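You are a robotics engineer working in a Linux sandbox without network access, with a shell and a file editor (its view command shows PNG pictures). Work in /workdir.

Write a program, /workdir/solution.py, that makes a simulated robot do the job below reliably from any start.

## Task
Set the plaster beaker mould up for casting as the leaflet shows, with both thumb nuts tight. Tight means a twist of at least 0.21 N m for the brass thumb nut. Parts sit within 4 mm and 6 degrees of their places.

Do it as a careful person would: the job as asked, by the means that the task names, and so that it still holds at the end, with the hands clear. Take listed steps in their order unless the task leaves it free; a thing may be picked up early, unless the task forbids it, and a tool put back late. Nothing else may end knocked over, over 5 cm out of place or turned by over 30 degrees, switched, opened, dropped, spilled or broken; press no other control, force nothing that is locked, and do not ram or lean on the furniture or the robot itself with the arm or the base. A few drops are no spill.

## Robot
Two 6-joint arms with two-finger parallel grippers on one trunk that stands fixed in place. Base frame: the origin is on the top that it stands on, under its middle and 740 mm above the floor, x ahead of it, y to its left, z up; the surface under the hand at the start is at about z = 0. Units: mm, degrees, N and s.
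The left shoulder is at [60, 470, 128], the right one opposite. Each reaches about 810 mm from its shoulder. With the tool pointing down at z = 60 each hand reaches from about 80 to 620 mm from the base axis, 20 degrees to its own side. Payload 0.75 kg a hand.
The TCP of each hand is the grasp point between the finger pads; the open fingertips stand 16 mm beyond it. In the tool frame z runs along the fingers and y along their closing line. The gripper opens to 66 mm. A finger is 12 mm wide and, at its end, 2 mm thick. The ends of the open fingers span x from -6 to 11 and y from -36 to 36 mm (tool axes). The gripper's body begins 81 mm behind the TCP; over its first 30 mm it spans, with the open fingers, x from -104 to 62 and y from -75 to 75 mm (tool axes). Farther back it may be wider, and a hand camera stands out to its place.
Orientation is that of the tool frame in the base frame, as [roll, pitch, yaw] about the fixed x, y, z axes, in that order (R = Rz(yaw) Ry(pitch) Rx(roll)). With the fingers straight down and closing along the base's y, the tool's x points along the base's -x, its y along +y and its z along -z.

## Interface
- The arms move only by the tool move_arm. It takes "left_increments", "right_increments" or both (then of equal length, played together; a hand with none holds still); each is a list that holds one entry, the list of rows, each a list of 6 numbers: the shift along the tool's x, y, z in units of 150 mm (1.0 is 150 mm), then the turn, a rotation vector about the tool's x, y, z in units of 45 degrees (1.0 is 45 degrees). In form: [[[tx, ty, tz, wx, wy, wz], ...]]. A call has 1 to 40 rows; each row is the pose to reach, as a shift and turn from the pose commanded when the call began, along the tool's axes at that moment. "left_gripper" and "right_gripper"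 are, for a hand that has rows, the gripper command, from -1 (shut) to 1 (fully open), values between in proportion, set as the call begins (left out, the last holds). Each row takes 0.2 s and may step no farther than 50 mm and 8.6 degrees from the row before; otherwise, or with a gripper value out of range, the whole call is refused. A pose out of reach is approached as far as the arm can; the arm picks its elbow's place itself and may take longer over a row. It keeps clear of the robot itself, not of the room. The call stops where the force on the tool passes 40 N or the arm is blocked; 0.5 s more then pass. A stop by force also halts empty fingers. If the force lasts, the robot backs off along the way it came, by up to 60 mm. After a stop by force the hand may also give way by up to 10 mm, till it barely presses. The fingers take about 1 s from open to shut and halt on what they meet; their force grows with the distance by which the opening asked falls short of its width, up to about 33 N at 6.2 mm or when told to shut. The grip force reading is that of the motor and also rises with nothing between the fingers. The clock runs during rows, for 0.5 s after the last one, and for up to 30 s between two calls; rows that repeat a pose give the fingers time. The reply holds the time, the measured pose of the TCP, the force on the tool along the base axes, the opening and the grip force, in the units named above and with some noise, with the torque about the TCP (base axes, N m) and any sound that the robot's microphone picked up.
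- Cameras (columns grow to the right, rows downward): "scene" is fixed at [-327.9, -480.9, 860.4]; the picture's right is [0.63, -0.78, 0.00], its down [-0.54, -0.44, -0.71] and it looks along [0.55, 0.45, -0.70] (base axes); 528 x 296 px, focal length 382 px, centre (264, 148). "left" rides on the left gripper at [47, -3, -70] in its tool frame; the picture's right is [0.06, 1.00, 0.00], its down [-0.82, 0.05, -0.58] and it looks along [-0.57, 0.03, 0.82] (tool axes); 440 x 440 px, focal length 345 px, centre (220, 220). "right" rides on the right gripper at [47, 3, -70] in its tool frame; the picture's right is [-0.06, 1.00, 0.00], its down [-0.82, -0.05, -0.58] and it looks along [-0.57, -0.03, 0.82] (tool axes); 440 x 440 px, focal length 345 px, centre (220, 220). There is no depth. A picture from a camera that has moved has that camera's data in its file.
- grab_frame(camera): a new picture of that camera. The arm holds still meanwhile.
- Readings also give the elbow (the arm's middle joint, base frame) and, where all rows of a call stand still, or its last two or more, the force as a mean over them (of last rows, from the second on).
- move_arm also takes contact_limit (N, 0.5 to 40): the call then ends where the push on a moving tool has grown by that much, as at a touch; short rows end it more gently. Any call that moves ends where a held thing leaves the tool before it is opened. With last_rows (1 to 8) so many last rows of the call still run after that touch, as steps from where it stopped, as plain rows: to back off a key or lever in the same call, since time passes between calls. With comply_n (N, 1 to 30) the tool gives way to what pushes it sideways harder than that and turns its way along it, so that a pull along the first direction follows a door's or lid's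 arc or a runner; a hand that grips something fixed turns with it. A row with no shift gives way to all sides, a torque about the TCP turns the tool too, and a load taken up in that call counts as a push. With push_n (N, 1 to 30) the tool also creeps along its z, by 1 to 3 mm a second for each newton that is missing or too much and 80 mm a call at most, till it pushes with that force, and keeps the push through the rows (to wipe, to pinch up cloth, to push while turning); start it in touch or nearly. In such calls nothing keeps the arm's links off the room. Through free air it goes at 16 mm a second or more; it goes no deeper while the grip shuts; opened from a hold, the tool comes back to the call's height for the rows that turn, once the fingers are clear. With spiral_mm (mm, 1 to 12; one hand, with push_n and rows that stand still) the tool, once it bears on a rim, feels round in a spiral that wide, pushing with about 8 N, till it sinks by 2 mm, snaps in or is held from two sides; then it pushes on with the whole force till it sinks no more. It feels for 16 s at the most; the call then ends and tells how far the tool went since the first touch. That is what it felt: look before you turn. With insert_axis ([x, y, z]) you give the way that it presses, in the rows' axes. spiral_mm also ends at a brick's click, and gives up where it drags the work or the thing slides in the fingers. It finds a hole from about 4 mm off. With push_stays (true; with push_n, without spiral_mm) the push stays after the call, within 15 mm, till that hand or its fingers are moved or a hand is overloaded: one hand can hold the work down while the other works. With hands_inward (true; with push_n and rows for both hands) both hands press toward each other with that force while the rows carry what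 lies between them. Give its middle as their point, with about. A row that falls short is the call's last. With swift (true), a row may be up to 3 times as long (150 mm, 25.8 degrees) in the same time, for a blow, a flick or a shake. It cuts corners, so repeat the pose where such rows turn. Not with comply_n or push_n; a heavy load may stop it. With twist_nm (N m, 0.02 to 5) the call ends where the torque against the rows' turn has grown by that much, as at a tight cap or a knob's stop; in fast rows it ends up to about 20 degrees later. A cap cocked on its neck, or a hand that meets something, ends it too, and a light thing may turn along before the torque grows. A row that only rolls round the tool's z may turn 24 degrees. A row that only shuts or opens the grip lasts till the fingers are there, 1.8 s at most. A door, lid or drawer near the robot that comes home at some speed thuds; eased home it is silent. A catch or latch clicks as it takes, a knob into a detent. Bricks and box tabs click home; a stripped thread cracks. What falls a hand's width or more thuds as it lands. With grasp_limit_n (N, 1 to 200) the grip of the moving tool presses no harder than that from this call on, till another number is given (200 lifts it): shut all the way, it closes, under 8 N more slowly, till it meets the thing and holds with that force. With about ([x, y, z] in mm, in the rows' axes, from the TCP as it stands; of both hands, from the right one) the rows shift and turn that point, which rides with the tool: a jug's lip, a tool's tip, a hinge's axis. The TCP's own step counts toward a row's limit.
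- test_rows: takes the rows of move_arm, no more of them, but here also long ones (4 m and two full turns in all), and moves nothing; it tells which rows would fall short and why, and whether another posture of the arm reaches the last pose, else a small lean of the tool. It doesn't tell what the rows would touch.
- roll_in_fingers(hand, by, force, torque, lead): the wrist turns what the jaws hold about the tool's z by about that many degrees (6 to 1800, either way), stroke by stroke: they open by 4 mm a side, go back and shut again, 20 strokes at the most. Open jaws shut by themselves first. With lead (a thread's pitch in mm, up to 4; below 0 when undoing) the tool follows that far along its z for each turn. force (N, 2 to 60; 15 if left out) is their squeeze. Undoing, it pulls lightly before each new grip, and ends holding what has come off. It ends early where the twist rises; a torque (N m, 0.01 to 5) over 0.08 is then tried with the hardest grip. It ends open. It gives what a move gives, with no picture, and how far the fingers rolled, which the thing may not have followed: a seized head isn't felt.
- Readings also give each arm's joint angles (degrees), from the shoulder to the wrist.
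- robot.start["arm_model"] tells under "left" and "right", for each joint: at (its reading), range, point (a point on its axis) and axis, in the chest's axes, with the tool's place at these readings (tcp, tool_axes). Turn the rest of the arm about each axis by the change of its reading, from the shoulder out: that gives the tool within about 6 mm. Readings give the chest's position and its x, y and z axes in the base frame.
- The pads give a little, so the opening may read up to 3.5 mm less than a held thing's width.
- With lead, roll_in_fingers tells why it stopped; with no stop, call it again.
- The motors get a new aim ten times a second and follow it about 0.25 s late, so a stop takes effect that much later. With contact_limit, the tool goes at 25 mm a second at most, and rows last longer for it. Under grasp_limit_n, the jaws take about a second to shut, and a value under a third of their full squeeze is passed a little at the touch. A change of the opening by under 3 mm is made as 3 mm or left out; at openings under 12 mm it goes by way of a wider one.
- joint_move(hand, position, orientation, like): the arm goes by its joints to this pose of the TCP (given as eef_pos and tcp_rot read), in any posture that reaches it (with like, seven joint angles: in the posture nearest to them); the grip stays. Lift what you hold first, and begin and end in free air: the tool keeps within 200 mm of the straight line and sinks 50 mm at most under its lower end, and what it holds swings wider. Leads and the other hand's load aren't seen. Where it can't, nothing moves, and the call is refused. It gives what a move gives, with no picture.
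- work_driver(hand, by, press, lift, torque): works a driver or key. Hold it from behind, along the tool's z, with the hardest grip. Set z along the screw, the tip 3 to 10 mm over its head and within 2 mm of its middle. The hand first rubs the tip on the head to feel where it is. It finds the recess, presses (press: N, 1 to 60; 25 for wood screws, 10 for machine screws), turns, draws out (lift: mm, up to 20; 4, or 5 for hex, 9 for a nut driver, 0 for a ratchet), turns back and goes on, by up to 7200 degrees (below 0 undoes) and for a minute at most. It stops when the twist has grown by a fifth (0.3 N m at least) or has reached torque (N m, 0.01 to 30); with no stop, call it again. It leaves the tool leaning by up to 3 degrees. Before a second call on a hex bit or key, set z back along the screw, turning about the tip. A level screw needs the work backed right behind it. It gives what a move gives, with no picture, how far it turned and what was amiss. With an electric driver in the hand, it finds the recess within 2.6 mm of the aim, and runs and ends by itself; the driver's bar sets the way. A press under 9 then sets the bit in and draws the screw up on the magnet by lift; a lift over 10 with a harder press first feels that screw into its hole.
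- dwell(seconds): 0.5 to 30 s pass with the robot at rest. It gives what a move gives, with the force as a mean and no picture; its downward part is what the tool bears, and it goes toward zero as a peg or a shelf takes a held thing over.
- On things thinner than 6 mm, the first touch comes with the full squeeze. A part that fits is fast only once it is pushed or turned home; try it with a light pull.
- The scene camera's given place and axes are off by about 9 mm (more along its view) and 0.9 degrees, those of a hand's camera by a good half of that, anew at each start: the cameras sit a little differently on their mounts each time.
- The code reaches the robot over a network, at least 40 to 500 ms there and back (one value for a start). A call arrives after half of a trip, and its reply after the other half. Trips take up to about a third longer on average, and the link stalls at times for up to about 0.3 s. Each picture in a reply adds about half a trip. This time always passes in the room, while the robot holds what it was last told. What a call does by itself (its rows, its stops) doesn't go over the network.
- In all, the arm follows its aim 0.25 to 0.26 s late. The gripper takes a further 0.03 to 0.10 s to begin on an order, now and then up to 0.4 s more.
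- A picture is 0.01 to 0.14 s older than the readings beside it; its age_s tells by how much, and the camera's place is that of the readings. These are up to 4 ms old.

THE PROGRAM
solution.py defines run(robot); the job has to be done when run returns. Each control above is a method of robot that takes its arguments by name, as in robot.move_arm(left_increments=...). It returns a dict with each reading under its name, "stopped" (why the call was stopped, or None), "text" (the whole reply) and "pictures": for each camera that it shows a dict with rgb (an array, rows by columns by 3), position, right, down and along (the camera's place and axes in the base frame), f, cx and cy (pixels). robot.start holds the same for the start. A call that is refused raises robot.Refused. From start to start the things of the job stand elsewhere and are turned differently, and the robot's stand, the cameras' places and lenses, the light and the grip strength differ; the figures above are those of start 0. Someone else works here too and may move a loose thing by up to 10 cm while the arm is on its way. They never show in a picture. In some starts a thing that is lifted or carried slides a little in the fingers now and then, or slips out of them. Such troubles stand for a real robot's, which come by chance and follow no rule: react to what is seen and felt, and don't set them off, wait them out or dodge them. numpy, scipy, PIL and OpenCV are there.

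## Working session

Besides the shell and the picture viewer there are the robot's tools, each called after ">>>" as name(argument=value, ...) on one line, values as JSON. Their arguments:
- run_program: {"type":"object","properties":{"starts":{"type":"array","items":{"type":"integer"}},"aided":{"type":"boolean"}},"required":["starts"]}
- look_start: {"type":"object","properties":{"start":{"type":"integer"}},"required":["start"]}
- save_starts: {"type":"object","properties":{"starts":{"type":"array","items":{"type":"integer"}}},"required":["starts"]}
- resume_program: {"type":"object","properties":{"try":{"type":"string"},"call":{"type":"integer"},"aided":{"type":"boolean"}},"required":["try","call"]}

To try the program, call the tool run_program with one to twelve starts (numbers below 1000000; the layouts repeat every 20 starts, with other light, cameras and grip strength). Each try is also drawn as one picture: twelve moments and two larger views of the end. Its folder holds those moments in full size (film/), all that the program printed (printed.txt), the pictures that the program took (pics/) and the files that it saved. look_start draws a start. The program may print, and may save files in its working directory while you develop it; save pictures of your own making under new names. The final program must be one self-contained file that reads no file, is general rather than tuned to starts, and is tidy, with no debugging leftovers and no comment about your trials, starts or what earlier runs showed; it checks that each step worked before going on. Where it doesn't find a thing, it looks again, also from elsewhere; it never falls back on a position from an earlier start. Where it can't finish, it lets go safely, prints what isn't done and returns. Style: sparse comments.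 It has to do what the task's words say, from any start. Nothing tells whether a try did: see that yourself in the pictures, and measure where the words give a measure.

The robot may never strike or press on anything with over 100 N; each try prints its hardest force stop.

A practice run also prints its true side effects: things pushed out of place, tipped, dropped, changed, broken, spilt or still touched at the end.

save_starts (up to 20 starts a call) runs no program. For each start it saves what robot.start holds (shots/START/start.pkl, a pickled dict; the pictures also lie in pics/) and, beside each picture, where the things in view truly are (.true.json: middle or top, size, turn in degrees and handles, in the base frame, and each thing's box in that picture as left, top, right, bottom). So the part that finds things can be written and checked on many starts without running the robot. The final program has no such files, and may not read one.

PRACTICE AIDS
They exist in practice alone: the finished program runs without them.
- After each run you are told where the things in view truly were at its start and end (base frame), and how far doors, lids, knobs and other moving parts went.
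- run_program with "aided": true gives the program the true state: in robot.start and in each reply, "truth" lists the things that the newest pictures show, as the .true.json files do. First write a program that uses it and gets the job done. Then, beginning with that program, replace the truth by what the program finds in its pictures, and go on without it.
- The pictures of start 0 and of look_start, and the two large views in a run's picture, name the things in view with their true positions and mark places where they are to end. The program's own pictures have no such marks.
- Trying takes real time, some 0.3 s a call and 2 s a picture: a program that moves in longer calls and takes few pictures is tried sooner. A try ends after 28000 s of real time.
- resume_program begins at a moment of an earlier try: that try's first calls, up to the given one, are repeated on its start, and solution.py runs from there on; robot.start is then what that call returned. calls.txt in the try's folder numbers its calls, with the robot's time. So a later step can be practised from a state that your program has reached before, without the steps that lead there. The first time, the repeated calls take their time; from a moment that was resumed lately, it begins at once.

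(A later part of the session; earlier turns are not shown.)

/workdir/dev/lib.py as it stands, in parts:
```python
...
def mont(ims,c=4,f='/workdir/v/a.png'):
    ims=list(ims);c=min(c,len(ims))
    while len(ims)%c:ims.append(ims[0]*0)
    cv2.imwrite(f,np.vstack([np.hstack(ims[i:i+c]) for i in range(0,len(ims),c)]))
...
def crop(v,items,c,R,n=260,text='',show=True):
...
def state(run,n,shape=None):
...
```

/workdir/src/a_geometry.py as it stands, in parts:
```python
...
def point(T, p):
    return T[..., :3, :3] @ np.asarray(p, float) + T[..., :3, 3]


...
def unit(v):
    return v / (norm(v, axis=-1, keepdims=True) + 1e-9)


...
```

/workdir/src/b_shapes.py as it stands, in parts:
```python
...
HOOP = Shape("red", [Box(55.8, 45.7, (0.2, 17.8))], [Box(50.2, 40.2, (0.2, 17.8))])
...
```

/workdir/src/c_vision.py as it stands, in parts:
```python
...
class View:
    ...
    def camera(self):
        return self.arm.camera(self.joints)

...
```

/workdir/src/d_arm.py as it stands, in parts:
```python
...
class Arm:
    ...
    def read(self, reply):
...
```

```bash
cd /workdir; cat src/f_bench.py; cat dev/lib.py dev/cmp.py dev/show.py
```

```text
# ---------------------------------------------------------------- finding things

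CELL, CUBE = 5.0, 6.0
AREA_LOW, AREA_CELLS, CUBES = np.array([-20.0, -620.0]), (130, 250), (108, 208, 36)


def plan_view(views, colour, height):
    """Over a grid at that height, how far the views agree on the colour."""
    total, count = np.zeros((2, *AREA_CELLS[::-1]), np.float32)
    grid = np.array([[CELL, 0, AREA_LOW[0]], [0, CELL, AREA_LOW[1]], [0, 0, height], [0, 0, 1]])
    cells = np.indices(total.shape)
    for view in views:
        lens = np.array([[view.focal, 0, view.centre[0], 0], [0, view.focal, view.centre[1], 0], [0, 0, 1, 0]])
        H = lens @ inv(view.camera) @ grid
        shown, alike = (cv2.warpPerspective(np.float32(image), H, AREA_CELLS, flags=cv2.WARP_INVERSE_MAP)
                        for image in (view.free, view.colours[colour]))
        shown *= H[2, 0] * cells[1] + H[2, 1] * cells[0] + H[2, 2] > 20
        total, count = total + shown * alike, count + shown
    return (total + 0.1) / (count + 0.4)


def candidates(shape, views, rest, turns, most, others=(), least=0.3):
    """The poses, as turns and shifts of the pose rest, at which the shape's colour shows best."""
    poses = spin(2, np.asarray(turns, float)) @ rest
    spots = np.rint(apply(poses, np.vstack([shape.inner, shape.around])) / (CELL, CELL, 8)).astype(int)
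    signs = [1] * len(shape.inner) + [-0.5] * len(shape.around)
    rim = abs(spots[..., :2]).max()
    vacant = np.ones(AREA_CELLS[::-1], np.float32)
    for other in others:
        behind = [(-12, 210 * s, 0) for s in SIDES] + [(300, 210 * s, 0) for s in SIDES]
        outline = (apply(other.pose, behind if other.shape is LEAFLET else other.shape.inner)[:, :2] - AREA_LOW) / CELL
        cv2.fillConvexPoly(vacant, cv2.convexHull(np.int32(outline.round())), 0)
    layers = {z: np.pad(vacant * plan_view(views, shape.colour, 8 * z), rim, constant_values=0.25)
              for z in np.unique(spots[..., 2])}
    score = np.array([sum(sign * layers[z][rim + y:, rim + x:][:AREA_CELLS[1], :AREA_CELLS[0]]
                          for sign, (x, y, z) in zip(signs, spot)) for spot in spots]) / len(shape.inner)
    found = []
    while len(found) < most and score.max() > least:
        k, y, x = np.unravel_index(score.argmax(), score.shape)
        found.append((score[k, y, x], pose((*(AREA_LOW + CELL * np.array([x, y])), 0)) @ poses[k]))
        score[np.arange(k - 4, k + 5) % len(poses), max(y - 4, 0):y + 5, max(x - 4, 0):x + 5] = 0
    return found


def best_views(shape, views, T, screens, most=3):
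    def worth(view):
        near = norm(view.camera[:3, 3] - T[:3, 3])
        shown = view.free[view.index(view.pixels(apply(inv(view.camera) @ T, shape.inner)))].mean()
        return shown > 0.2 and shown * len(Fit(shape, [view], T, np.ones(6), screens).samples(2000)[0]) / near

    ranked = sorted(((worth(view), k) for k, view in enumerate(views)), reverse=True)[:most]
    return [views[k] for value, k in ranked if value > 0.3 * ranked[0][0]]


def hull(shape, views, others):
    """Over a grid of cubes, how far the views agree on the shape's colour where no other thing accounts for it."""
    cubes = np.float32(np.moveaxis(np.indices(CUBES), 0, -1) * CUBE + (*AREA_LOW, CUBE / 2))
    total, count = np.zeros((2, *CUBES), np.float32)
    for view in views:
        back, alike = np.float32(inv(view.camera)), view.colours[shape.colour].copy()
        for other in others:
            p, covered = apply(back @ other.pose, other.shape.outer), np.zeros(alike.shape, np.uint8)
            if (p[:, 2] > 30).sum() > 2:
                cv2.fillConvexPoly(covered, cv2.convexHull(np.int32(view.pixels(p[p[:, 2] > 30]))), 1)
            if other.shape is LEAFLET or (alike * covered).sum() > 0.3 * covered.sum():
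                alike[covered > 0] = np.minimum(alike[covered > 0], 0.45)
        p = cubes @ back[:3, :3].T + back[:3, 3]
        at = view.index(view.pixels(p))
        shown = view.free[at] & (p[..., 2] > 30)
        total, count = total + shown * alike[at], count + shown
    score = total / (count + 0.7)
    for other in others:
        score[score > 0.2] *= other.shape.distance(apply(inv(other.pose), cubes[score > 0.2])) > -1
    return cubes, score


def tumbled(shape, views, others, most):
    """The poses, any way up and at any height, at which the shape's colour shows best."""
    random = np.random.default_rng(0)
    cubes, score = hull(shape, views, others)
    padded, inner = np.pad(score, 1), shape.inner - shape.middle

    def merit(T):
        at = np.clip(np.rint((apply(T, inner) - cubes[0, 0, 0]) / CUBE), -1, CUBES).astype(int) + 1
        return padded[at[..., 0], at[..., 1], at[..., 2]].mean(-1)

    odds = np.float64(score.ravel()) ** 8 + 1e-12
    T = pose(cubes.reshape(-1, 3)[random.choice(len(odds), 6000, p=odds / odds.sum())],
             Rotation.from_quat(random.normal(size=(6000, 4))).as_rotvec(degrees=True))
    T = T @ pose(-random.choice(inner, len(T)))
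    T = T[np.argsort(-merit(T))[:300]]
    for size in np.geomspace(1, 0.15, 14):
        spread = size * np.repeat([shape.size / 20, 16], 3) * (np.arange(12) > 0)[:, None]
        tries = T[:, None] @ nudge(random.normal(size=(len(T), 12, 6)) * spread)
        T = tries[np.arange(len(T)), merit(tries).argmax(1)]
    merits, T, found = merit(T), T @ pose(-shape.middle), []
    least = max(0.3, 0.75 * merits.max())
    while len(found) < most and merits.max() > least:
        found.append(T[merits.argmax()])
        merits[shape.distance(apply(inv(found[-1]) @ T, shape.outer)).max(1) < 2 + shape.size / 25] = 0
    return found


def search(shape, views, others, turns, any_way=False):
    """The fits of a shape that lies somewhere in the views, apart from the other things, the best first."""
    found = candidates(shape, views, pose(BOARD_TOP * UP), turns, 6, others)
    guesses = [(T, seed) for score, T in found if score > 0.7 * found[0][0] for seed in range(2)]
    if any_way:
        for rest in pose(turn=[(90, 0, 0), (180, 0, 0), (-90, 0, 0), (0, 90, 0), (0, -90, 0)])[:5 if len(turns) > 1 else 2]:
            rest = raised(rest, BOARD_TOP - apply(rest, shape.outer)[:, 2].min())
            guesses += [(T, 0) for _, T in candidates(shape, views, rest, range(0, 360, 6), 3, others, 0.2)]
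        guesses += [(T, 0) for T in tumbled(shape, views, others, 20)]
    doubt, fits = [5, 5, 4, 20, 20, 1] if shape is NUT else [5, 5, 4, 6, 6, 5], []
    for T, seed in guesses:
        chosen = best_views(shape, views, T, others)
        if chosen:
            fits.append(Fit(shape, chosen, T, doubt, others).explore(seed=seed).adjust())
    if any_way:
        for fit in sorted(fits, key=lambda fit: -fit.quality)[:6]:
            fits.append(Fit(shape, [view for view, _, _ in fit.views], fit.pose, doubt, others).explore().adjust())
    fits = [fit for fit in fits if all((other.shape.distance(apply(inv(other.pose) @ fit.pose, shape.inner)) < 0).mean() < 0.3
                                       for other in others)]
    return sorted((fit for fit in fits if fit.count > shape.size), key=lambda fit: -fit.quality)


class Calibration:
    """Both arms' errors and the base's place, kept together in one Kalman filter."""

    VIEW_DOUBT = np.diag([0.4, 0.4, 0.5, 0.12, 0.12, 0.1]) ** 2

    def __init__(self, arms):
        size = len(Arm.ERROR_SPREAD)
        self.slots = {arm.side: slice(size * k, size * k + size) for k, arm in enumerate(arms)}
        self.x = np.zeros(2 * size + 3)
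        self.doubt = np.diag(np.square(2 * Arm.ERROR_SPREAD + [20, 20, 6]))
        for arm in arms:
            arm.errors = self.x[self.slots[arm.side]]

    def base(self, x=None):
        x = self.x if x is None else x
        return pose(x[..., -3:-1] @ np.eye(3)[:2] + BOARD_TOP * UP) @ spin(2, x[..., -1])

    def loosen(self, shift, turn):
        self.doubt[-3:, -3:] += np.diag([shift, shift, turn]) ** 2

    @staticmethod
    def slope(model, x):
        T = model(x + 0.01 * np.eye(len(x) + 1, len(x), -1))
        return between(T[0], T[1:]).T / 0.01

    def update(self, model, seen, certainty, noise):
        noise = noise + inv(certainty / 3 + 1e-4 * np.eye(6))
        x = self.x
        for _ in range(4):
            J = self.slope(model, x)
            gain = self.doubt @ J.T @ inv(J @ self.doubt @ J.T + noise)
            x = self.x + gain @ (between(model(x), seen) + J @ (x - self.x))
        self.x[:] = x
        self.doubt = self.doubt - gain @ J @ self.doubt
        self.doubt = (self.doubt + self.doubt.T) / 2

    def see_fingers(self, views):
        arm, view = views[0].arm, copy(views[0])
        view.rgb, view.free = np.minimum(np.max([v.rgb for v in views], 0), 110), view.frame
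        fits = [Fit(Fingers(view.width), [view], arm.tool(view.joints), [6, 6, 6, 0.5, 0.5, 0.5])
                .explore(9, 400, seed).adjust() for seed in range(4)]
        fit = max(fits, key=lambda f: f.support)
        if fit.support < 0.6:
            raise Trouble(f"the {arm.side} camera doesn't show its fingers")
        self.update(lambda x: inv(arm.mount(x[..., self.slots[arm.side]])), inv(view.camera) @ fit.pose,
                    fit.certainty, np.diag([0.1, 0.1, 0.1, 0.3, 0.3, 0.3]) ** 2)
        arm.balance = GROUND / np.median(np.vstack([v.rgb[v.free] for v in views]), 0)
        return fit

    def see_base(self, view, screens=()):
        def model(x):
            return inv(view.arm.camera(view.joints, x[..., self.slots[view.arm.side]])) @ self.base(x)

        def best_fit():
            J = self.slope(model, self.x)
            doubt = 2 * (J @ self.doubt @ J.T + self.VIEW_DOUBT)
            rounds, tries, seeds = (10, 400, 4) if np.trace(doubt) > 30 else (4, 150, 1)
            return max((Fit(BASE, [view], self.base(), doubt, screens).explore(rounds, tries, seed).adjust()
                        for seed in range(seeds)), key=lambda fit: fit.support)

        fit, before = best_fit(), self.doubt.copy()
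        if fit.count > 150 and (fit.support < 0.6 or fit.x @ inv(fit.doubt) @ fit.x > 9):
            self.loosen(8, 4)
            moved = best_fit()
            fit, self.doubt = (moved, self.doubt) if moved.support > max(0.6, fit.support - 0.02) else (fit, before)
        if fit.support < 0.5 or fit.count < 60:
            return None
        self.update(model, inv(view.camera) @ fit.pose, fit.certainty, self.VIEW_DOUBT)
        return fit


import glob,pickle,time,sys,json,os
os.environ.setdefault('OPENBLAS_NUM_THREADS','1')
for _f in sorted(glob.glob('/workdir/src/*.py')): exec(compile(open(_f).read(),_f,'exec'))
np.set_printoptions(suppress=True,linewidth=200,precision=2)
def draw(view,items,z=1.2,text='',crop=None):
    o=cv2.resize(np.ascontiguousarray(view.rgb[...,::-1].astype(np.uint8)),None,fx=z,fy=z,interpolation=cv2.INTER_CUBIC)
    for it in items:
        s=Sighting(view,it[0],it[1],2,it[2] if len(it)>2 else ())
        if not s.count: continue
        m,p,sc=s.misses(it[1])
        for u,g in zip(view.pixels(p),(abs(m)<sc)&(s.weight>.3)):
            cv2.circle(o,tuple(np.round(((u+.5)*z-.5)*8).astype(int)),7,(0,255,0) if g else (0,0,255),-1,cv2.LINE_AA,3)
    o=o[::-1,::-1].copy()
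    cv2.putText(o,text,(3,14),0,0.45,(0,255,255),1)
    return o
def mont(ims,c=4,f='/workdir/v/a.png'):
    ims=list(ims);c=min(c,len(ims))
    while len(ims)%c:ims.append(ims[0]*0)
    cv2.imwrite(f,np.vstack([np.hstack(ims[i:i+c]) for i in range(0,len(ims),c)]))
def oldviews(run,s):
    start=pickle.load(open(f'/workdir/shots/{s}/start.pkl','rb'));arms={h:Arm(h,start) for h in('left','right')};V=[]
    for r in pickle.load(open(f'/workdir/runs/{run}/log.pkl','rb'))[0]:
        a=arms[r['h']];a.read(r['read']);v=View(a,r['pictures'][r['h']]);v.tag=r['tag'];V.append(v)
    return arms,V
def trace(run):
    d=glob.glob(f'/workdir/runs/{run}')[0];L=pickle.load(open(d+'/trace.pkl','rb'))
    F={k:sorted(glob.glob(f'{d}/pics/*_{k}.png'),key=lambda f:int(os.path.basename(f).split('_')[0])) for k in('left','right','scene')}
    for name,kw,r in L:
        if isinstance(r,str): continue
        for k,p in (r.get('pictures') or {}).items():
            if 'resumed' not in r or k in (r['resumed'] or ()): p['file']=F[k].pop(0)
    assert not any(F.values())
    return L
def pic(p): return dict(p,rgb=cv2.imread(p['file'])[...,::-1])
def surveyed(run):
    L=trace(run);arms={h:Arm(h,L[0][2]) for h in('left','right')};V=[]
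    tags={e[2]:e[0] for e in pickle.load(open(f'/workdir/runs/{run}/extra.pkl','rb'))}
    for i,(name,kw,r) in enumerate(L):
        if name=='grab_frame':
            v=View(arms[kw['camera']],pic(r['pictures'][kw['camera']]));v.tag=tags[i];V.append(v)
        else: [a.read(r) for a in arms.values()]
    return arms,V
RUNS=[os.path.basename(d) for d in sorted(glob.glob('/workdir/runs/009_*')+glob.glob('/workdir/runs/012_*'),key=lambda d:int(d.split('start')[1]))]
def truth(s): return json.load(open(f'/workdir/shots/{s%20}/pics/000_scene.true.json'))['things']
NAMES={'foot':FOOT,'half':HALF,'hoop':HOOP,'collar':COLLAR,'bar':BAR,'slip funnel':FUNNEL,'nut':NUT,'ring':RING}
def kind(t): return next((k for k in NAMES if t['name'].endswith(k) or k=='foot' and 'foot' in t['name']),None)
def calibrated(r):
    cal=pickle.load(open('/tmp/cal.pkl','rb'));arms,V=surveyed(r);C=Calibration(list(arms.values()));C.x[:]=cal[r][0]
    for a,b in zip(arms.values(),cal[r][1]): a.balance=b
    tr=truth(int(r.split('start')[1]));tb=tr[0]
    W=pose((*tb['centre'][:2],12))@spin(2,tb['yaw']+180*round((C.x[-1]-tb['yaw'])/180))
    return arms,V,C,tr,C.base()@inv(W)
def crop(v,items,c,R,n=260,text='',show=True):
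    p=point(inv(v.camera),c);u=v.pixels(p);z=n/(2*R*v.focal/p[2]);M=np.array([[-z,0,n/2+z*u[0]],[0,-z,n/2+z*u[1]]])
    o=cv2.warpAffine(np.ascontiguousarray(v.rgb[...,::-1].astype(np.uint8)),M,(n,n),flags=cv2.INTER_CUBIC)
    for sh,T in items if show else ():
        T=inv(v.camera)@T;s=Sighting(v,sh,T,2)
        if not s.count: continue
        m,p,sc=s.misses(T)
        for u,g in zip(v.pixels(p),(abs(m)<sc)&(s.weight>.3)): cv2.circle(o,tuple(np.round(M@np.r_[u,1]*8).astype(int)),6,(0,255,0) if g else (0,0,255),-1,cv2.LINE_AA,3)
    cv2.putText(o,text,(3,14),0,0.45,(0,255,255),1);return o
def dims(make,d,groups,doubt=(1,1,1,.3,.3,.01),steps=(1,.5,.25)):
    d=np.array(d,float)
    def score(d):
        sh=make(*d);t=0
        for v,T in groups:
            f=Fit(sh,[v],T,doubt).adjust((4,2));P=inv(v.camera)@f.pose;s=Sighting(v,sh,P,3);m,_,sc=s.misses(P);t+=(s.weight/(1+(m/sc/.7)**2)).sum()/(s.count+1)
        return t/len(groups)
    b=b0=score(d)
    for st in steps:
        for i in list(range(len(d)))*2:
            for sg in (-1,1):
                e=d.copy();e[i]+=sg*st;c=score(e)
                if c>b+1e-4: b,d=c,e;break
    print(d,round(b0,3),round(b,3));return d
class End(BaseException): pass
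class Fake:
    class Refused(Exception): pass
    def __init__(s,run,upto=10**6):
        s.L=trace(run)[:upto+1];s.n=0;s.start=s.full(s.L[0][2])
    def full(s,r): return dict(r,pictures={k:pic(p) for k,p in (r.get('pictures') or {}).items()})
    def __getattr__(s,name):
        def g(**kw):
            s.n+=1
            if s.n>=len(s.L) or s.L[s.n][0]!=name: raise End(s.n)
            if isinstance(s.L[s.n][2],str): raise s.Refused(s.L[s.n][2])
            return s.full(s.L[s.n][2])
        return g
def surveyjob(run):
    R=Fake(run);H=[Hand(R,s) for s in('left','right')];H[0].other,H[1].other=H[::-1];J=Job(H);V=J.survey();J.find_base(V);return J,V
def fits(pattern,shape,tag=''):
    "yields (fit record, views) with calibrated arms"
    for run in sorted(glob.glob('/workdir/runs/'+pattern)):
        run=os.path.basename(run);L=trace(run)
        for f in pickle.load(open(f'/workdir/runs/{run}/fits.pkl','rb')):
            if f['shape']!=shape or tag not in f['tag']:continue
            arms={h:Arm(h,L[0][2]) for h in('left','right')};C=Calibration(list(arms.values()));C.x[:]=f['cal'];V=[]
            for a,b in zip(arms.values(),f['balance']):a.balance=b
            for n,w in f['views']:
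                h=L[n][1]['camera'];arms[h].width=w;V.append(View(arms[h],pic(L[n][2]['pictures'][h])))
            f['run']=run;f['base']=C.base();f['truth']=L[n][2].get('truth');f['screens']=[Thing(globals()[s],T) for s,T in f['things'] if not(s==shape and (shape=='BASE' or norm(T-f['guess'])<1e-6))];yield f,V
def dims2(make,d,groups,doubt=(1,1,1,.2,.2,.5),steps=(1,.5,.25)):
    d=np.array(d,float)
    def score(d):
        sh=make(*d);t=0
        for V,T,S in groups:
            f=Fit(sh,V,T,doubt,S).adjust((6,3))
            for v,b,sc in f.views:
                s=Sighting(v,sh,b@f.pose,4,sc);m,_,k=s.misses(b@f.pose);t+=(s.weight/(1+(m/k/.7)**2)).sum()/(s.count+1)/len(V)
        return t/len(groups)
    b=b0=score(d)
    for st in steps:
        for i in list(range(len(d)))*2:
            for sg in (-1,1):
                e=d.copy();e[i]+=sg*st;c=score(e)
                if c>b+1e-4: b,d=c,e;break
    print(d,round(b0,3),round(b,3));return d
def state(run,n,shape=None):
    "arms, calibration, view and fit record at picture call n"
    L=trace(run);F=[f for f in pickle.load(open(f'/workdir/runs/{run}/fits.pkl','rb')) if f['shape']]
    arms={h:Arm(h,L[0][2]) for h in('left','right')};C=Calibration(list(arms.values()))
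    def at(n):
        k=max(i for i in range(n) if isinstance(L[i][2],dict) and 'left_width' in L[i][2]);[a.read(L[k][2]) for a in arms.values()]
        fs=[f for f in F if f['n']==n and f['shape']==shape];g=(fs or [f for f in F if f['n']<=n])[-1];C.x[:]=g['cal']
        for a,b in zip(arms.values(),g['balance']):a.balance=b
        h=L[n][1]['camera'];v=View(arms[h],pic(L[n][2]['pictures'][h]));v.n=n;return v,fs,g
    return (L,F,C,at) if n is None else at(n)
def _log(*a,**k):print(*a)
def job(run,n):
    "a Job rebuilt from the last fit record at or before call n"
    L=trace(run);f=[f for f in pickle.load(open(f'/workdir/runs/{run}/fits.pkl','rb')) if f['shape'] and f['n']<=n][-1]
    class R:start=L[0][2];Refused=KeyError
    H=[Hand(R,s) for s in('left','right')];H[0].other,H[1].other=H[::-1];J=Job(H);J.calibration.x[:]=f['cal'];J.calibration.doubt=f['caldoubt'];J.level=f['level']
    k=max(i for i in range(n+1) if isinstance(L[i][2],dict) and 'left_width' in L[i][2])
    for h,b in zip(H,f['balance']):h.balance=b;h.read(L[k][2])
    P=list(J.parts.values())
    for s,T in f['things']:
        sh=globals()[s]
        if sh is BASE:t=J.base
        elif P and P[0].shape is sh:t=P.pop(0);t.put(T);t.lost=T[2,3]<-500
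        else:t=Thing(sh,T)
        J.things.append(t)
    def view(m):
        h=H[L[m][1]['camera']=='right'];w=h.width;h.width=next(L[i][2][h.side+'_width'] for i in range(m,-1,-1) if isinstance(L[i][2],dict) and 'left_width' in L[i][2]);v=View(h,pic(L[m][2]['pictures'][h.side]));h.width=w;v.n=m;return v
    J.view,J.L=view,L;return J
# usage: cmp.py RUNGLOB SHAPE truthname [tag] : estimated middle minus truth
exec(open('/workdir/dev/lib.py').read())
for run in sorted(glob.glob('/workdir/runs/'+sys.argv[1])):
    run=os.path.basename(run);L=trace(run);F=[f for f in pickle.load(open(f'/workdir/runs/{run}/fits.pkl','rb')) if f['shape']==sys.argv[2] and (len(sys.argv)<5 or f['tag'] in sys.argv[4:])]
    print(run);last={f['n']:f for f in F}
    for n,f in last.items():
        ts=[t for t in L[n][2].get('truth') or [] if sys.argv[3] in t['name']]
        if not ts: continue
        m=point(f['pose'],globals()[sys.argv[2]].middle);t=min(ts,key=lambda t:norm(m-t['centre']))
        print(' ',n,f['tag'][:6],'q%.2f'%f['q'],m.round().astype(int),'err',(m-t['centre']).round(1),'tilt %.1f/%d'%(tilt(f['pose']),t['tilt']))
# usage: show.py RUN [from] [to] [-l list only] [-z zoom] [-t tag] : overlays of the fits
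exec(open('/workdir/dev/lib.py').read())
import argparse
ap=argparse.ArgumentParser();ap.add_argument('run');ap.add_argument('a',type=int,nargs='?',default=0);ap.add_argument('b',type=int,nargs='?',default=10**6);ap.add_argument('-l',action='store_true');ap.add_argument('-z',type=float,default=.9);ap.add_argument('-c',type=int,default=4);ap.add_argument('-t',default='');ap.add_argument('-s',default='');ap.add_argument('-p',action='store_true');ap.add_argument('-q',action='store_true');A=ap.parse_args()
I=[]
for run in sorted(glob.glob('/workdir/runs/'+A.run)):
  run=os.path.basename(run);L=trace(run);F=pickle.load(open(f'/workdir/runs/{run}/fits.pkl','rb'));arms={h:Arm(h,L[0][2]) for h in('left','right')};C=Calibration(list(arms.values()))
  for n,(name,kw,r) in enumerate(L):
    if isinstance(r,str):continue
    if name!='grab_frame':
        if 'left_width' in r:[a.read(r) for a in arms.values()]
        continue
    if not A.a<=n<=A.b or kw['camera']=='scene':continue
    v=View(arms[kw['camera']],pic(r['pictures'][kw['camera']]));fs=[f for f in F if f['shape'] and f['views'][-1][0]==n]
    if (A.t or A.s) and not any(A.t in f['tag'] and A.s in f['shape'] for f in fs):continue
    items=[];txt=''
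    for f in fs:
        C.x[:]=f['cal'];b=inv(v.camera);sh=globals()[f['shape']];P=C.base() if sh is BASE else f['pose']
        items.append((sh,b@P,[(globals()[s],b@T) for s,T in f['things'] if not(s==f['shape'] and norm(T-f['guess'])<1e-6) and not (s=='BASE' and sh is BASE)]));txt+=' %s %d/%d/%d'%(f['shape'],100*f['q'],100*f['support'],f['count'])
        if sh is not BASE: txt+=' '+str(f['x'].round(1))
    if not A.q: print(n,[w for w in r['who'] if w not in('look','w')][0],txt)
    I.append(draw(v,[] if A.p else items,A.z,run[9:]+':%d'%n))
if not A.l: mont(I[:24],A.c)
```

```bash
cd /workdir; python3 dev/cmp.py '029_start2[026]' HOOP hoop inspect; python3 dev/cmp.py '029_start3[358]' HOOP hoop inspect; cat dev/tail.py
```

```text
029_start20
  182 inspec q0.98 [327  25 133] err [ 1.1 -0.2  1.5] tilt 3.8/4
  185 inspec q0.95 [327  25 134] err [ 1.2 -0.3  1.7] tilt 4.1/4
  205 inspec q0.85 [326  25 128] err [1.1 0.7 1.7] tilt 6.2/9
  207 inspec q0.89 [326  24 126] err [1.5 0.4 0.4] tilt 8.2/9
  234 inspec q0.92 [329  25 111] err [  3.   -0.1 -12.2] tilt 0.6/8
  256 inspec q0.87 [330  19 111] err [  3.6  -5.7 -11.5] tilt 7.2/8
  259 inspec q0.74 [324  24 111] err [ -1.9  -1.4 -12.3] tilt 0.6/8
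029_start22
  186 inspec q0.89 [317 117 133] err [ 3.8 -0.6 -0.1] tilt 1.3/2
  188 inspec q0.96 [317 117 133] err [ 3.7 -0.6 -0.1] tilt 1.8/2
  204 inspec q0.97 [316 118 127] err [ 3.5 -0.5 -0.2] tilt 7.9/8
  207 inspec q0.86 [315 117 127] err [ 3.5 -0.9  0.1] tilt 8.3/8
  225 inspec q0.89 [314 118 111] err [  0.8  -0.  -11.5] tilt 0.5/7
029_start26
  183 inspec q0.97 [327  26 132] err [2.3 0.6 0.1] tilt 3.9/4
  185 inspec q0.91 [327  25 133] err [2.4 0.3 0.8] tilt 4.1/4
  204 inspec q0.90 [323  23 110] err [ -0.5  -0.6 -15.9] tilt 2.6/9
  207 inspec q0.65 [324  23 111] err [ -0.4  -0.6 -14.8] tilt 4.0/9
  216 inspec q0.89 [322  20 111] err [ -1.7  -4.4 -15.1] tilt 6.0/10
  219 inspec q0.74 [322  25 112] err [ -1.7   0.6 -14. ] tilt 6.7/10
  225 inspec q0.91 [323  28 111] err [ -0.6   3.9 -15.1] tilt 7.2/10
  227 inspec q0.75 [329  27 112] err [  5.1   3.5 -13.8] tilt 2.2/10
  236 inspec q0.82 [323  20 114] err [ -1.   -3.6 -11.8] tilt 6.6/10
  239 inspec q0.76 [330  24 116] err [  5.7   0.5 -10.1] tilt 2.9/10
  259 inspec q0.82 [327  24 112] err [  4.7   0.1 -10.1] tilt 1.8/3
029_start33
  190 inspec q0.97 [292   2 135] err [-5.2  0.3  1.7] tilt 2.0/2
  193 inspec q0.80 [293   2 135] err [-4.5 -0.1  2.2] tilt 1.4/2
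  205 inspec q0.93 [292   1 129] err [-4.7  0.4  1. ] tilt 7.1/7
  208 inspec q0.90 [292   1 129] err [-4.5  0.   0.8] tilt 7.8/7
  228 inspec q0.96 [293   2 124] err [-4.1 -0.1 -0.8] tilt 4.4/5
  231 inspec q0.97 [293   2 124] err [-3.8 -0.1 -0.8] tilt 4.8/5
  248 inspec q0.94 [294   2 120] err [-3.9  0.2  0.9] tilt 5.7/6
  250 inspec q0.90 [294   2 120] err [-4.3  0.1  1.4] tilt 5.8/6
  268 inspec q0.97 [294   2 116] err [-4.  -0.  -0.4] tilt 3.2/4
  271 inspec q0.91 [294   2 116] err [-4.4  0.  -0.5] tilt 4.4/4
  287 inspec q0.97 [295   2 111] err [-3.1 -0.8 -4.1] tilt 0.1/3
029_start35
  229 inspec q0.97 [368 143 127] err [-1.2 -2.  -0.7] tilt 4.4/4
  231 inspec q0.86 [368 142 128] err [-0.5 -2.6 -0.3] tilt 4.2/4
  252 inspec q0.97 [368 143 122] err [-1.  -2.4 -0.3] tilt 6.7/7
  254 inspec q0.92 [368 142 122] err [-0.8 -2.6 -0.3] tilt 7.4/7
  271 inspec q0.87 [369 141 111] err [-0.3 -3.9 -6.1] tilt 2.2/5
029_start38
  197 inspec q0.89 [322  44 136] err [1.1 2.8 0.2] tilt 21.5/22
  199 inspec q0.91 [323  42 138] err [2.2 1.4 1.8] tilt 22.6/22
  238 inspec q0.95 [316  38 132] err [ 1.9  1.6 -0.4] tilt 6.3/7
  241 inspec q0.95 [316  38 132] err [ 2.   2.2 -0.4] tilt 7.4/7
  264 inspec q0.89 [317  37 110] err [  2.    2.3 -14.8] tilt 2.4/9

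import pickle as _pk, time as _tm, traceback as _tb
_L=[];_F=[]
class _Rec:
    def __init__(s,robot):
        s._r=robot;s.start=robot.start;s.Refused=robot.Refused;_L.append(('start',{},s._slim(robot.start)))
    def _slim(s,r):
        r=dict(r)
        if r.get('pictures'): r['pictures']={k:{a:b for a,b in p.items() if a!='rgb'} for k,p in r['pictures'].items()}
        return r
    def __getattr__(s,name):
        f=getattr(s._r,name)
        def g(**kw):
            import sys;fr=sys._getframe(1);who=[]
            while fr and fr.f_code.co_name!='run': who.append(fr.f_code.co_name);fr=fr.f_back
            try: r=f(**kw)
            except s.Refused as e:
                _L.append((name,kw,str(e)));raise
            _L.append((name,kw,dict(s._slim(r),who=who)));return r
        return g
def _wrap(cls,name,after):
    f=getattr(cls,name)
    def w(*a,**k):
        r=f(*a,**k);after(r,*a);return r
    setattr(cls,name,w)
def _sn(shape): return next(k for k,v in globals().items() if v is shape)
def _fit(tag,f):
    if f is None: _F.append(dict(tag=tag,n=len(_L)-1,shape=None));return
    _F.append(dict(tag=tag,n=len(_L)-1,shape=_sn(f.shape),pose=f.pose,guess=f.guess,q=f.quality,support=f.support,count=f.count,x=f.x,doubt=f.doubt,cal=_J[0].calibration.x.copy(),caldoubt=_J[0].calibration.doubt.copy(),level=_J[0].level,
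        balance=[h.balance for h in _J[0].hands],things=[(_sn(t.shape),t.pose) for t in _J[0].things],views=[(v.n,v.width) for v,b,s in f.views]))
def _who():
    import sys;n=sys._getframe(3).f_code.co_name;return sys._getframe(4).f_code.co_name if n=="track" else n
_J=[]
_wrap(View,'__init__',lambda r,s,*a:setattr(s,'n',len(_L)-1))
_wrap(Scout,'__init__',lambda r,s,*a:_J.append(s))
_wrap(Scout,'refit',lambda r,*a:_fit(_who(),r))
_wrap(Calibration,'see_base',lambda r,*a:_fit('base',r))
_T=[];_S=Counter()
def _log(*a,loud=0,fit=None):
    t=' '.join(map(str,a));_T.append('%d %s'%(len(_L)-1,t));_S[t.split()[0]]+=1
    if fit:_fit(t.split()[0],fit)
    if t.startswith('DONE'):print('%s@%d p%d l%d s%d|'%(t[5:9],len(_L),_S['plan'],_S['low'],_S['saw']),end='');_S.clear()
    if loud:print('<%d %s>'%(len(_L)-1,t),end='')
def _why():
    t=str(__import__("sys").exc_info()[1]);return '!','slip' if 'left the tool' in t else t[:70]
_run=run
def run(robot):
    try: _run(_Rec(robot))
    except Exception: print(*[f"{f.name}:{f.lineno}" for f in _tb.extract_tb(__import__("sys").exc_info()[2])][2:],_tb.format_exc().strip().split("\n")[-1][:200])
    finally: open('log.txt','w').write('\n'.join(_T)+'\n');_pk.dump(_L,open('trace.pkl','wb'));_pk.dump(_F,open('fits.pkl','wb'))
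```

```bash
cd /workdir; cat src/b_shapes.py | sed -n 1,182p
```

```text
# ---------------------------------------------------------------- shapes

class Box:
    def __init__(self, x, y, z):
        self.lo, self.hi = np.array([sorted(s) if np.ndim(s) else (-s, s) for s in (x, y, z)], float).T

    def distance(self, p):
        d = np.maximum(self.lo - p, p - self.hi)
        return norm(np.maximum(d, 0), axis=-1) + np.minimum(d.max(-1), 0)

    def crossing(self, p, ray, inset):
        a, b = (self.lo + inset - p) / (ray + 1e-12), (self.hi - inset - p) / (ray + 1e-12)
        return np.minimum(a, b).max(-1), np.maximum(a, b).min(-1)

    def edges(self):
        corners = np.array(list(product(*zip(self.lo, self.hi))))
        return [line(corners[i], corners[i | bit]) for i in range(8) for bit in (1, 2, 4) if not i & bit]

    def outline(self, eye):
        return []


class Round:
    """An upright cylinder, or a cone if the radius at the top is given."""

    def __init__(self, radius, z, x=0.0, top=None):
        self.r0, self.r1 = radius, radius if top is None else top
        self.z0, self.z1 = z
        self.x = x
        wide = max(self.r0, self.r1)
        self.lo, self.hi = np.array([x - wide, -wide, self.z0]), np.array([x + wide, wide, self.z1])

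    def radius(self, z):
        return self.r0 + (self.r1 - self.r0) * (z - self.z0) / (self.z1 - self.z0)

    def distance(self, p):
        z = p[..., 2]
        a = np.hypot(p[..., 0] - self.x, p[..., 1]) - self.radius(np.clip(z, self.z0, self.z1))
        b = np.maximum(self.z0 - z, z - self.z1)
        return np.hypot(np.maximum(a, 0), np.maximum(b, 0)) + np.minimum(np.maximum(a, b), 0)

    def crossing(self, p, ray, inset):
        o, d = p[:, :2] - (self.x, 0), ray[:, :2]
        dd = (d * d).sum(1) + 1e-12
        middle = -(o * d).sum(1) / dd
        half = np.sqrt(np.maximum(middle ** 2 - ((o * o).sum(1) - (min(self.r0, self.r1) - inset) ** 2) / dd, 0))
        a, b = (np.array([[self.z0 + inset], [self.z1 - inset]]) - p[:, 2]) / (ray[:, 2] + 1e-12)
        return np.maximum(middle - half, np.minimum(a, b)), np.minimum(middle + half, np.maximum(a, b))

    def edges(self):
        return [circle(self.r0, self.z0, self.x), circle(self.r1, self.z1, self.x)]

    def outline(self, eye):
        c = self.radius(eye[2]) / (np.hypot(eye[0] - self.x, eye[1]) + 1e-9)
        if abs(c) >= 1:
            return []
        sides = np.arctan2(eye[1], eye[0] - self.x) + np.arccos(c) * np.array([-1, 1])
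        return [line(*[(self.x + r * np.cos(a), r * np.sin(a), z) for r, z in ((self.r0, self.z0), (self.r1, self.z1))])
                for a in sides]


def line(a, b, spacing=2.0):
    """Edge samples, as rows of position and direction."""
    a, b = np.array(a, float), np.array(b, float)
    n = int(np.clip(norm(b - a) / spacing, 2, 80))
    along = np.arange(1, n)[:, None] / n
    return np.hstack([a + along * (b - a), np.tile(unit(b - a), (n - 1, 1))])


def circle(radius, z, x=0.0):
    a = np.linspace(0, 2 * np.pi, int(max(24, 3.2 * radius)), endpoint=False) + 0.05
    return np.c_[x + radius * np.cos(a), radius * np.sin(a), z + 0 * a, -np.sin(a), np.cos(a), 0 * a]


class Shape:
    """Solids less holes. Its colour shows at the points inner, and not at the points around."""

    around = np.zeros((0, 3))

    def __init__(self, colour, solids, holes=(), lines=()):
        self.colour, self.solids, self.holes = colour, solids, holes
        self.lo, self.hi = np.min([s.lo for s in solids], 0), np.max([s.hi for s in solids], 0)
        self.middle, self.size = (self.lo + self.hi) / 2, norm(self.hi - self.lo)
        creases = np.vstack([e for s in [*solids, *holes] for e in s.edges()] + list(lines))
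        _, first = np.unique(creases[:, :3].round(1), axis=0, return_index=True)
        creases = creases[np.sort(first)]
        self.creases = creases[abs(self.distance(creases[:, :3])) < 0.05]

    @cached_property
    def inner(self):
        p = np.random.default_rng(0).uniform(self.lo, self.hi, (12000, 3))
        return self.spread(p[self.distance(p) < -1], 48)

    @cached_property
    def outer(self):
        return self.spread(self.creases[:, :3], 90)

    def spread(self, p, count):
        gap, chosen = norm(p - self.middle, axis=1) + 1e3, []
        for _ in range(count):
            chosen.append(p[gap.argmax()])
            gap = np.minimum(gap, norm(p - chosen[-1], axis=1))
        return np.array(chosen)

    def distance(self, p):
        d = np.min([s.distance(p) for s in self.solids], 0)
        for hole in self.holes:
            d = np.maximum(d, hole.r0 - np.hypot(p[..., 0] - hole.x, p[..., 1]) if isinstance(hole, Round)
                           else (hole.hi[:2] - abs(p[..., :2])).min(-1))
        return d

    def hides(self, p, eye, inset=0.3):
        ray, length = unit(eye - p), norm(eye - p, axis=1)
        gaps = [hole.crossing(p * FLAT + self.middle * UP, ray * FLAT, -inset) for hole in self.holes]
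        hidden = np.zeros(len(p), bool)
        for solid in self.solids:
            a, b = solid.crossing(p, ray, inset)
            a, b = np.maximum(a, 0), np.minimum(b, length)
            hit = b > a
            for c, d in gaps:
                hit &= (c > a + 1e-6) | (d < b - 1e-6)
            hidden |= hit
        return hidden

    def edges(self, eye):
        edges = np.vstack([self.creases] + [e for s in self.solids for e in s.outline(eye)])
        return edges[~self.hides(edges[:, :3], eye)]


BOARD_TOP, STUD_X, STUD_TOP = 12.0, 88.0, 178.0
SIDES = (-1, 1)

PLATE = Shape("blue", [Box(109.9, 69.9, (0, 19.9))]
              + [Box(39.5, (46.1 * s, 51 * s), (22, 27.6)) for s in SIDES]
              + [Box((56.2 * s, 61.2 * s), 29.5, (22, 27.6)) for s in SIDES])
BASE = Shape("blue", PLATE.solids + [Round(7.9, (22, 145), STUD_X * s) for s in SIDES]
             + [Round(3.9, (145, STUD_TOP - 0.8), STUD_X * s) for s in SIDES])
BASE.inner = PLATE.inner
FOOT = Shape("white", [Box(54, 44.1, (0, 20)), Round(25, (20, 33.3), top=22)])
HALF = Shape("white", [Box(54, (0.4, 43.8), (0, 48.3)), Box(49.3, (0.4, 39), (48.3, 75))],
             [Round(26, (0, 75))], [line((26 * s, 0.4, 0), (26 * s, 0.4, 75)) for s in SIDES])
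HOOP = Shape("red", [Box(55.8, 45.7, (0.2, 17.8))], [Box(50.2, 40.2, (0.2, 17.8))])
COLLAR = Shape("pink", [Round(21.8, (0, 10), top=24.5), Round(35, (10, 32))], [Round(16, (0, 32))])
BAR = Shape("wood", [Box(105, 22, (0, 12))],
            [Round(12.3, (0, 12))] + [Round(4.7, (0, 12), STUD_X * s) for s in SIDES])
NUT = Shape("brass", [Round(9, (0, 6)), Round(14.6, (6, 17))], [Round(4, (0, 17))])
RING = Shape("wood", [Round(24, (0, 24))], [Round(13.3, (0, 24))])
FUNNEL = Shape("green", [Round(11, (0, 20)), Round(15.5, (20, 24)), Round(15.5, (24, 42), top=28), Round(28, (42, 54))],
               lines=[circle(26, 54)])
LEAFLET = Shape("white", [Box((0, 3), 210, (0, 297))])
LEAFLET.inner, LEAFLET.around = (
    np.vstack([line((x, -y, z), (x, y, z), 16)] + [line((0, y * s, 20), (0, y * s, 200), 16) for s in SIDES])[:, :3]
    for x, y, z in ((0, 203, 16), (-14, 220, 3)))
TRUNK = Shape(None, [Round(64, (0, 140)), Round(48, (0, 900))])
COLUMN = Shape(None, [Round(75, (0, 170))])


class Thing:
    """A shape at a pose. It rides with a frame: the bench, the base or a tool."""

    lost = False

    def __init__(self, shape, where, frame=pose):
        self.shape = shape
        self.put(where, frame)

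    def put(self, where, frame=pose):
        self.frame, self.local = frame, inv(frame()) @ where

    @property
    def pose(self):
        return self.frame() @ self.local

    @property
    def middle(self):
        return point(self.pose, self.shape.middle)

    @property
    def bottom(self):
        return apply(self.pose, self.shape.outer)[:, 2].min()
```

```bash
cd /workdir; cat > /tmp/h.py <<'E'
exec(open('/workdir/dev/lib.py').read())
I=[]
for run,ns in [(20,[234,259]),(22,[225]),(26,[204,207]),(33,[287]),(35,[271]),(38,[264])]:
    L,F,C,at=state('029_start%d'%run,None,'HOOP')
    for n in ns:
        v,fs,g=at(n);f=fs[-1]
        I.append(crop(v,[(HOOP,f['pose'])],point(f['pose'],HOOP.middle),95,400,'%d:%d el %d'%(run,n,np.degrees(np.arcsin(unit(v.camera[:3,3]-f['pose'][:3,3])[2])))))
mont(I,4)
E
python3 /tmp/h.py
```

```text
(no output)
```

View /workdir/v/a.png

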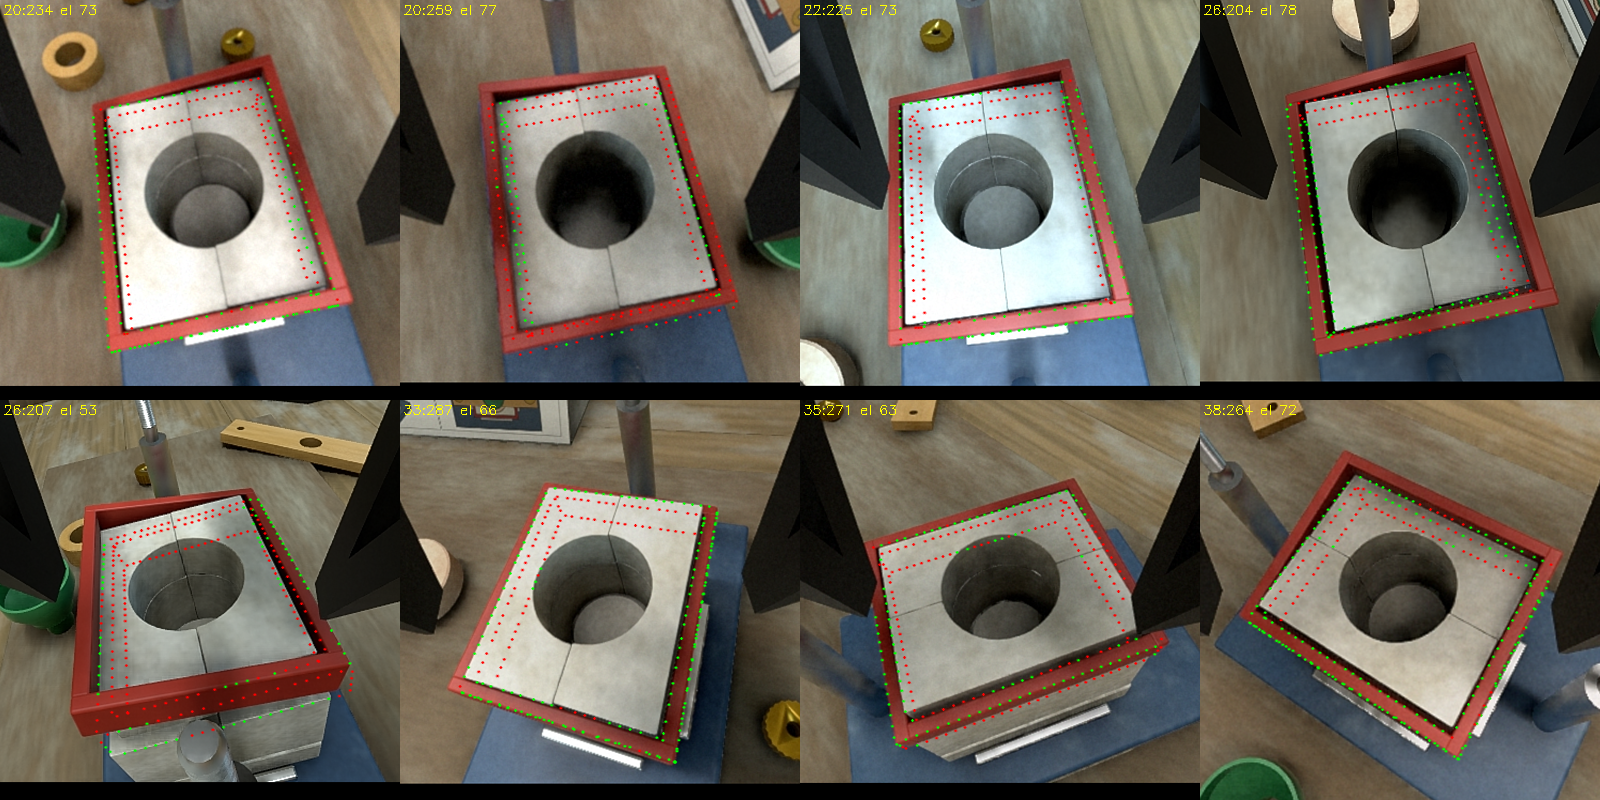

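```bash
cd /workdir; cp -r src /tmp/src_029; cat src/a_geometry.py | sed -n 1,87p; cat dev/ed.py
```

```text
"""Sets the plaster beaker mould up in the leaflet's order. Units: mm, degrees, N, N m."""
from collections import Counter
from copy import copy
from functools import cached_property, partial
from itertools import product

import cv2
import numpy as np
from numpy.linalg import LinAlgError, inv, norm
from scipy.spatial.transform import Rotation

UP, FLAT = np.array([0.0, 0.0, 1.0]), np.array([1.0, 1.0, 0.0])


class Trouble(Exception):
    """A step did not work."""


# ---------------------------------------------------------------- poses

def pose(position=(0, 0, 0), turn=(0, 0, 0)):
    position, turn = np.broadcast_arrays(np.array(position, float), np.radians(turn))
    T = np.zeros(position.shape[:-1] + (4, 4))
    T[..., :3, :3] = Rotation.from_rotvec(turn.reshape(-1, 3).copy()).as_matrix().reshape(turn.shape + (3,))
    T[..., :3, 3] = position
    T[..., 3, 3] = 1
    return T


def spin(axis, degrees):
    a = np.radians(degrees)
    i, j = (axis + 1) % 3, (axis + 2) % 3
    T = np.zeros(np.shape(a) + (4, 4))
    T[..., axis, axis] = T[..., 3, 3] = 1
    T[..., i, i] = T[..., j, j] = np.cos(a)
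    T[..., j, i], T[..., i, j] = np.sin(a), -np.sin(a)
    return T


def nudge(x):
    x = np.asarray(x, float)
    return pose(x[..., :3], x[..., 3:])


def between(A, B):
    """The shift and turn that take pose A to pose B, in A's axes."""
    D = inv(A) @ B
    turn = Rotation.from_matrix(D[..., :3, :3].reshape(-1, 3, 3)).as_rotvec(degrees=True)
    return np.concatenate([D[..., :3, 3], turn.reshape(D.shape[:-2] + (3,))], -1)


def apply(T, points):
    return np.asarray(points) @ np.swapaxes(T[..., :3, :3], -1, -2) + T[..., None, :3, 3]


def point(T, p):
    return T[..., :3, :3] @ np.asarray(p, float) + T[..., :3, 3]


def raised(T, height):
    return pose(np.multiply.outer(height, UP)) @ T


def backed(T, length):
    return T @ pose(np.multiply.outer(length, -UP))


def unit(v):
    return v / (norm(v, axis=-1, keepdims=True) + 1e-9)


def heading(T):
    return np.degrees(np.arctan2(T[..., 1, 0], T[..., 0, 0]))


def tilt(T):
    return np.degrees(np.arccos(np.clip(T[..., 2, 2], -1, 1)))


def camera_pose(picture):
    axes = np.array([picture["right"], picture["down"], picture["along"]]).T
    return pose(picture["position"], Rotation.from_matrix(axes).as_rotvec(degrees=True))


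DOWN = spin(1, 180)


def sub(f,*pairs):
    f='/workdir/src/'+[n for n in __import__('os').listdir('/workdir/src') if n.startswith(f+'_')][0] if len(f)==1 else f
    s=open(f).read()
    for a,b in zip(pairs[::2],pairs[1::2]):
        if isinstance(a,tuple):
            i=s.index(a[0]);j=s.index(a[1],i+1) if a[1] else len(s);s=s[:i]+b+s[j:];continue
        assert s.count(a)==1,(f,a,s.count(a));s=s.replace(a,b)
    open(f,'w').write(s)
```

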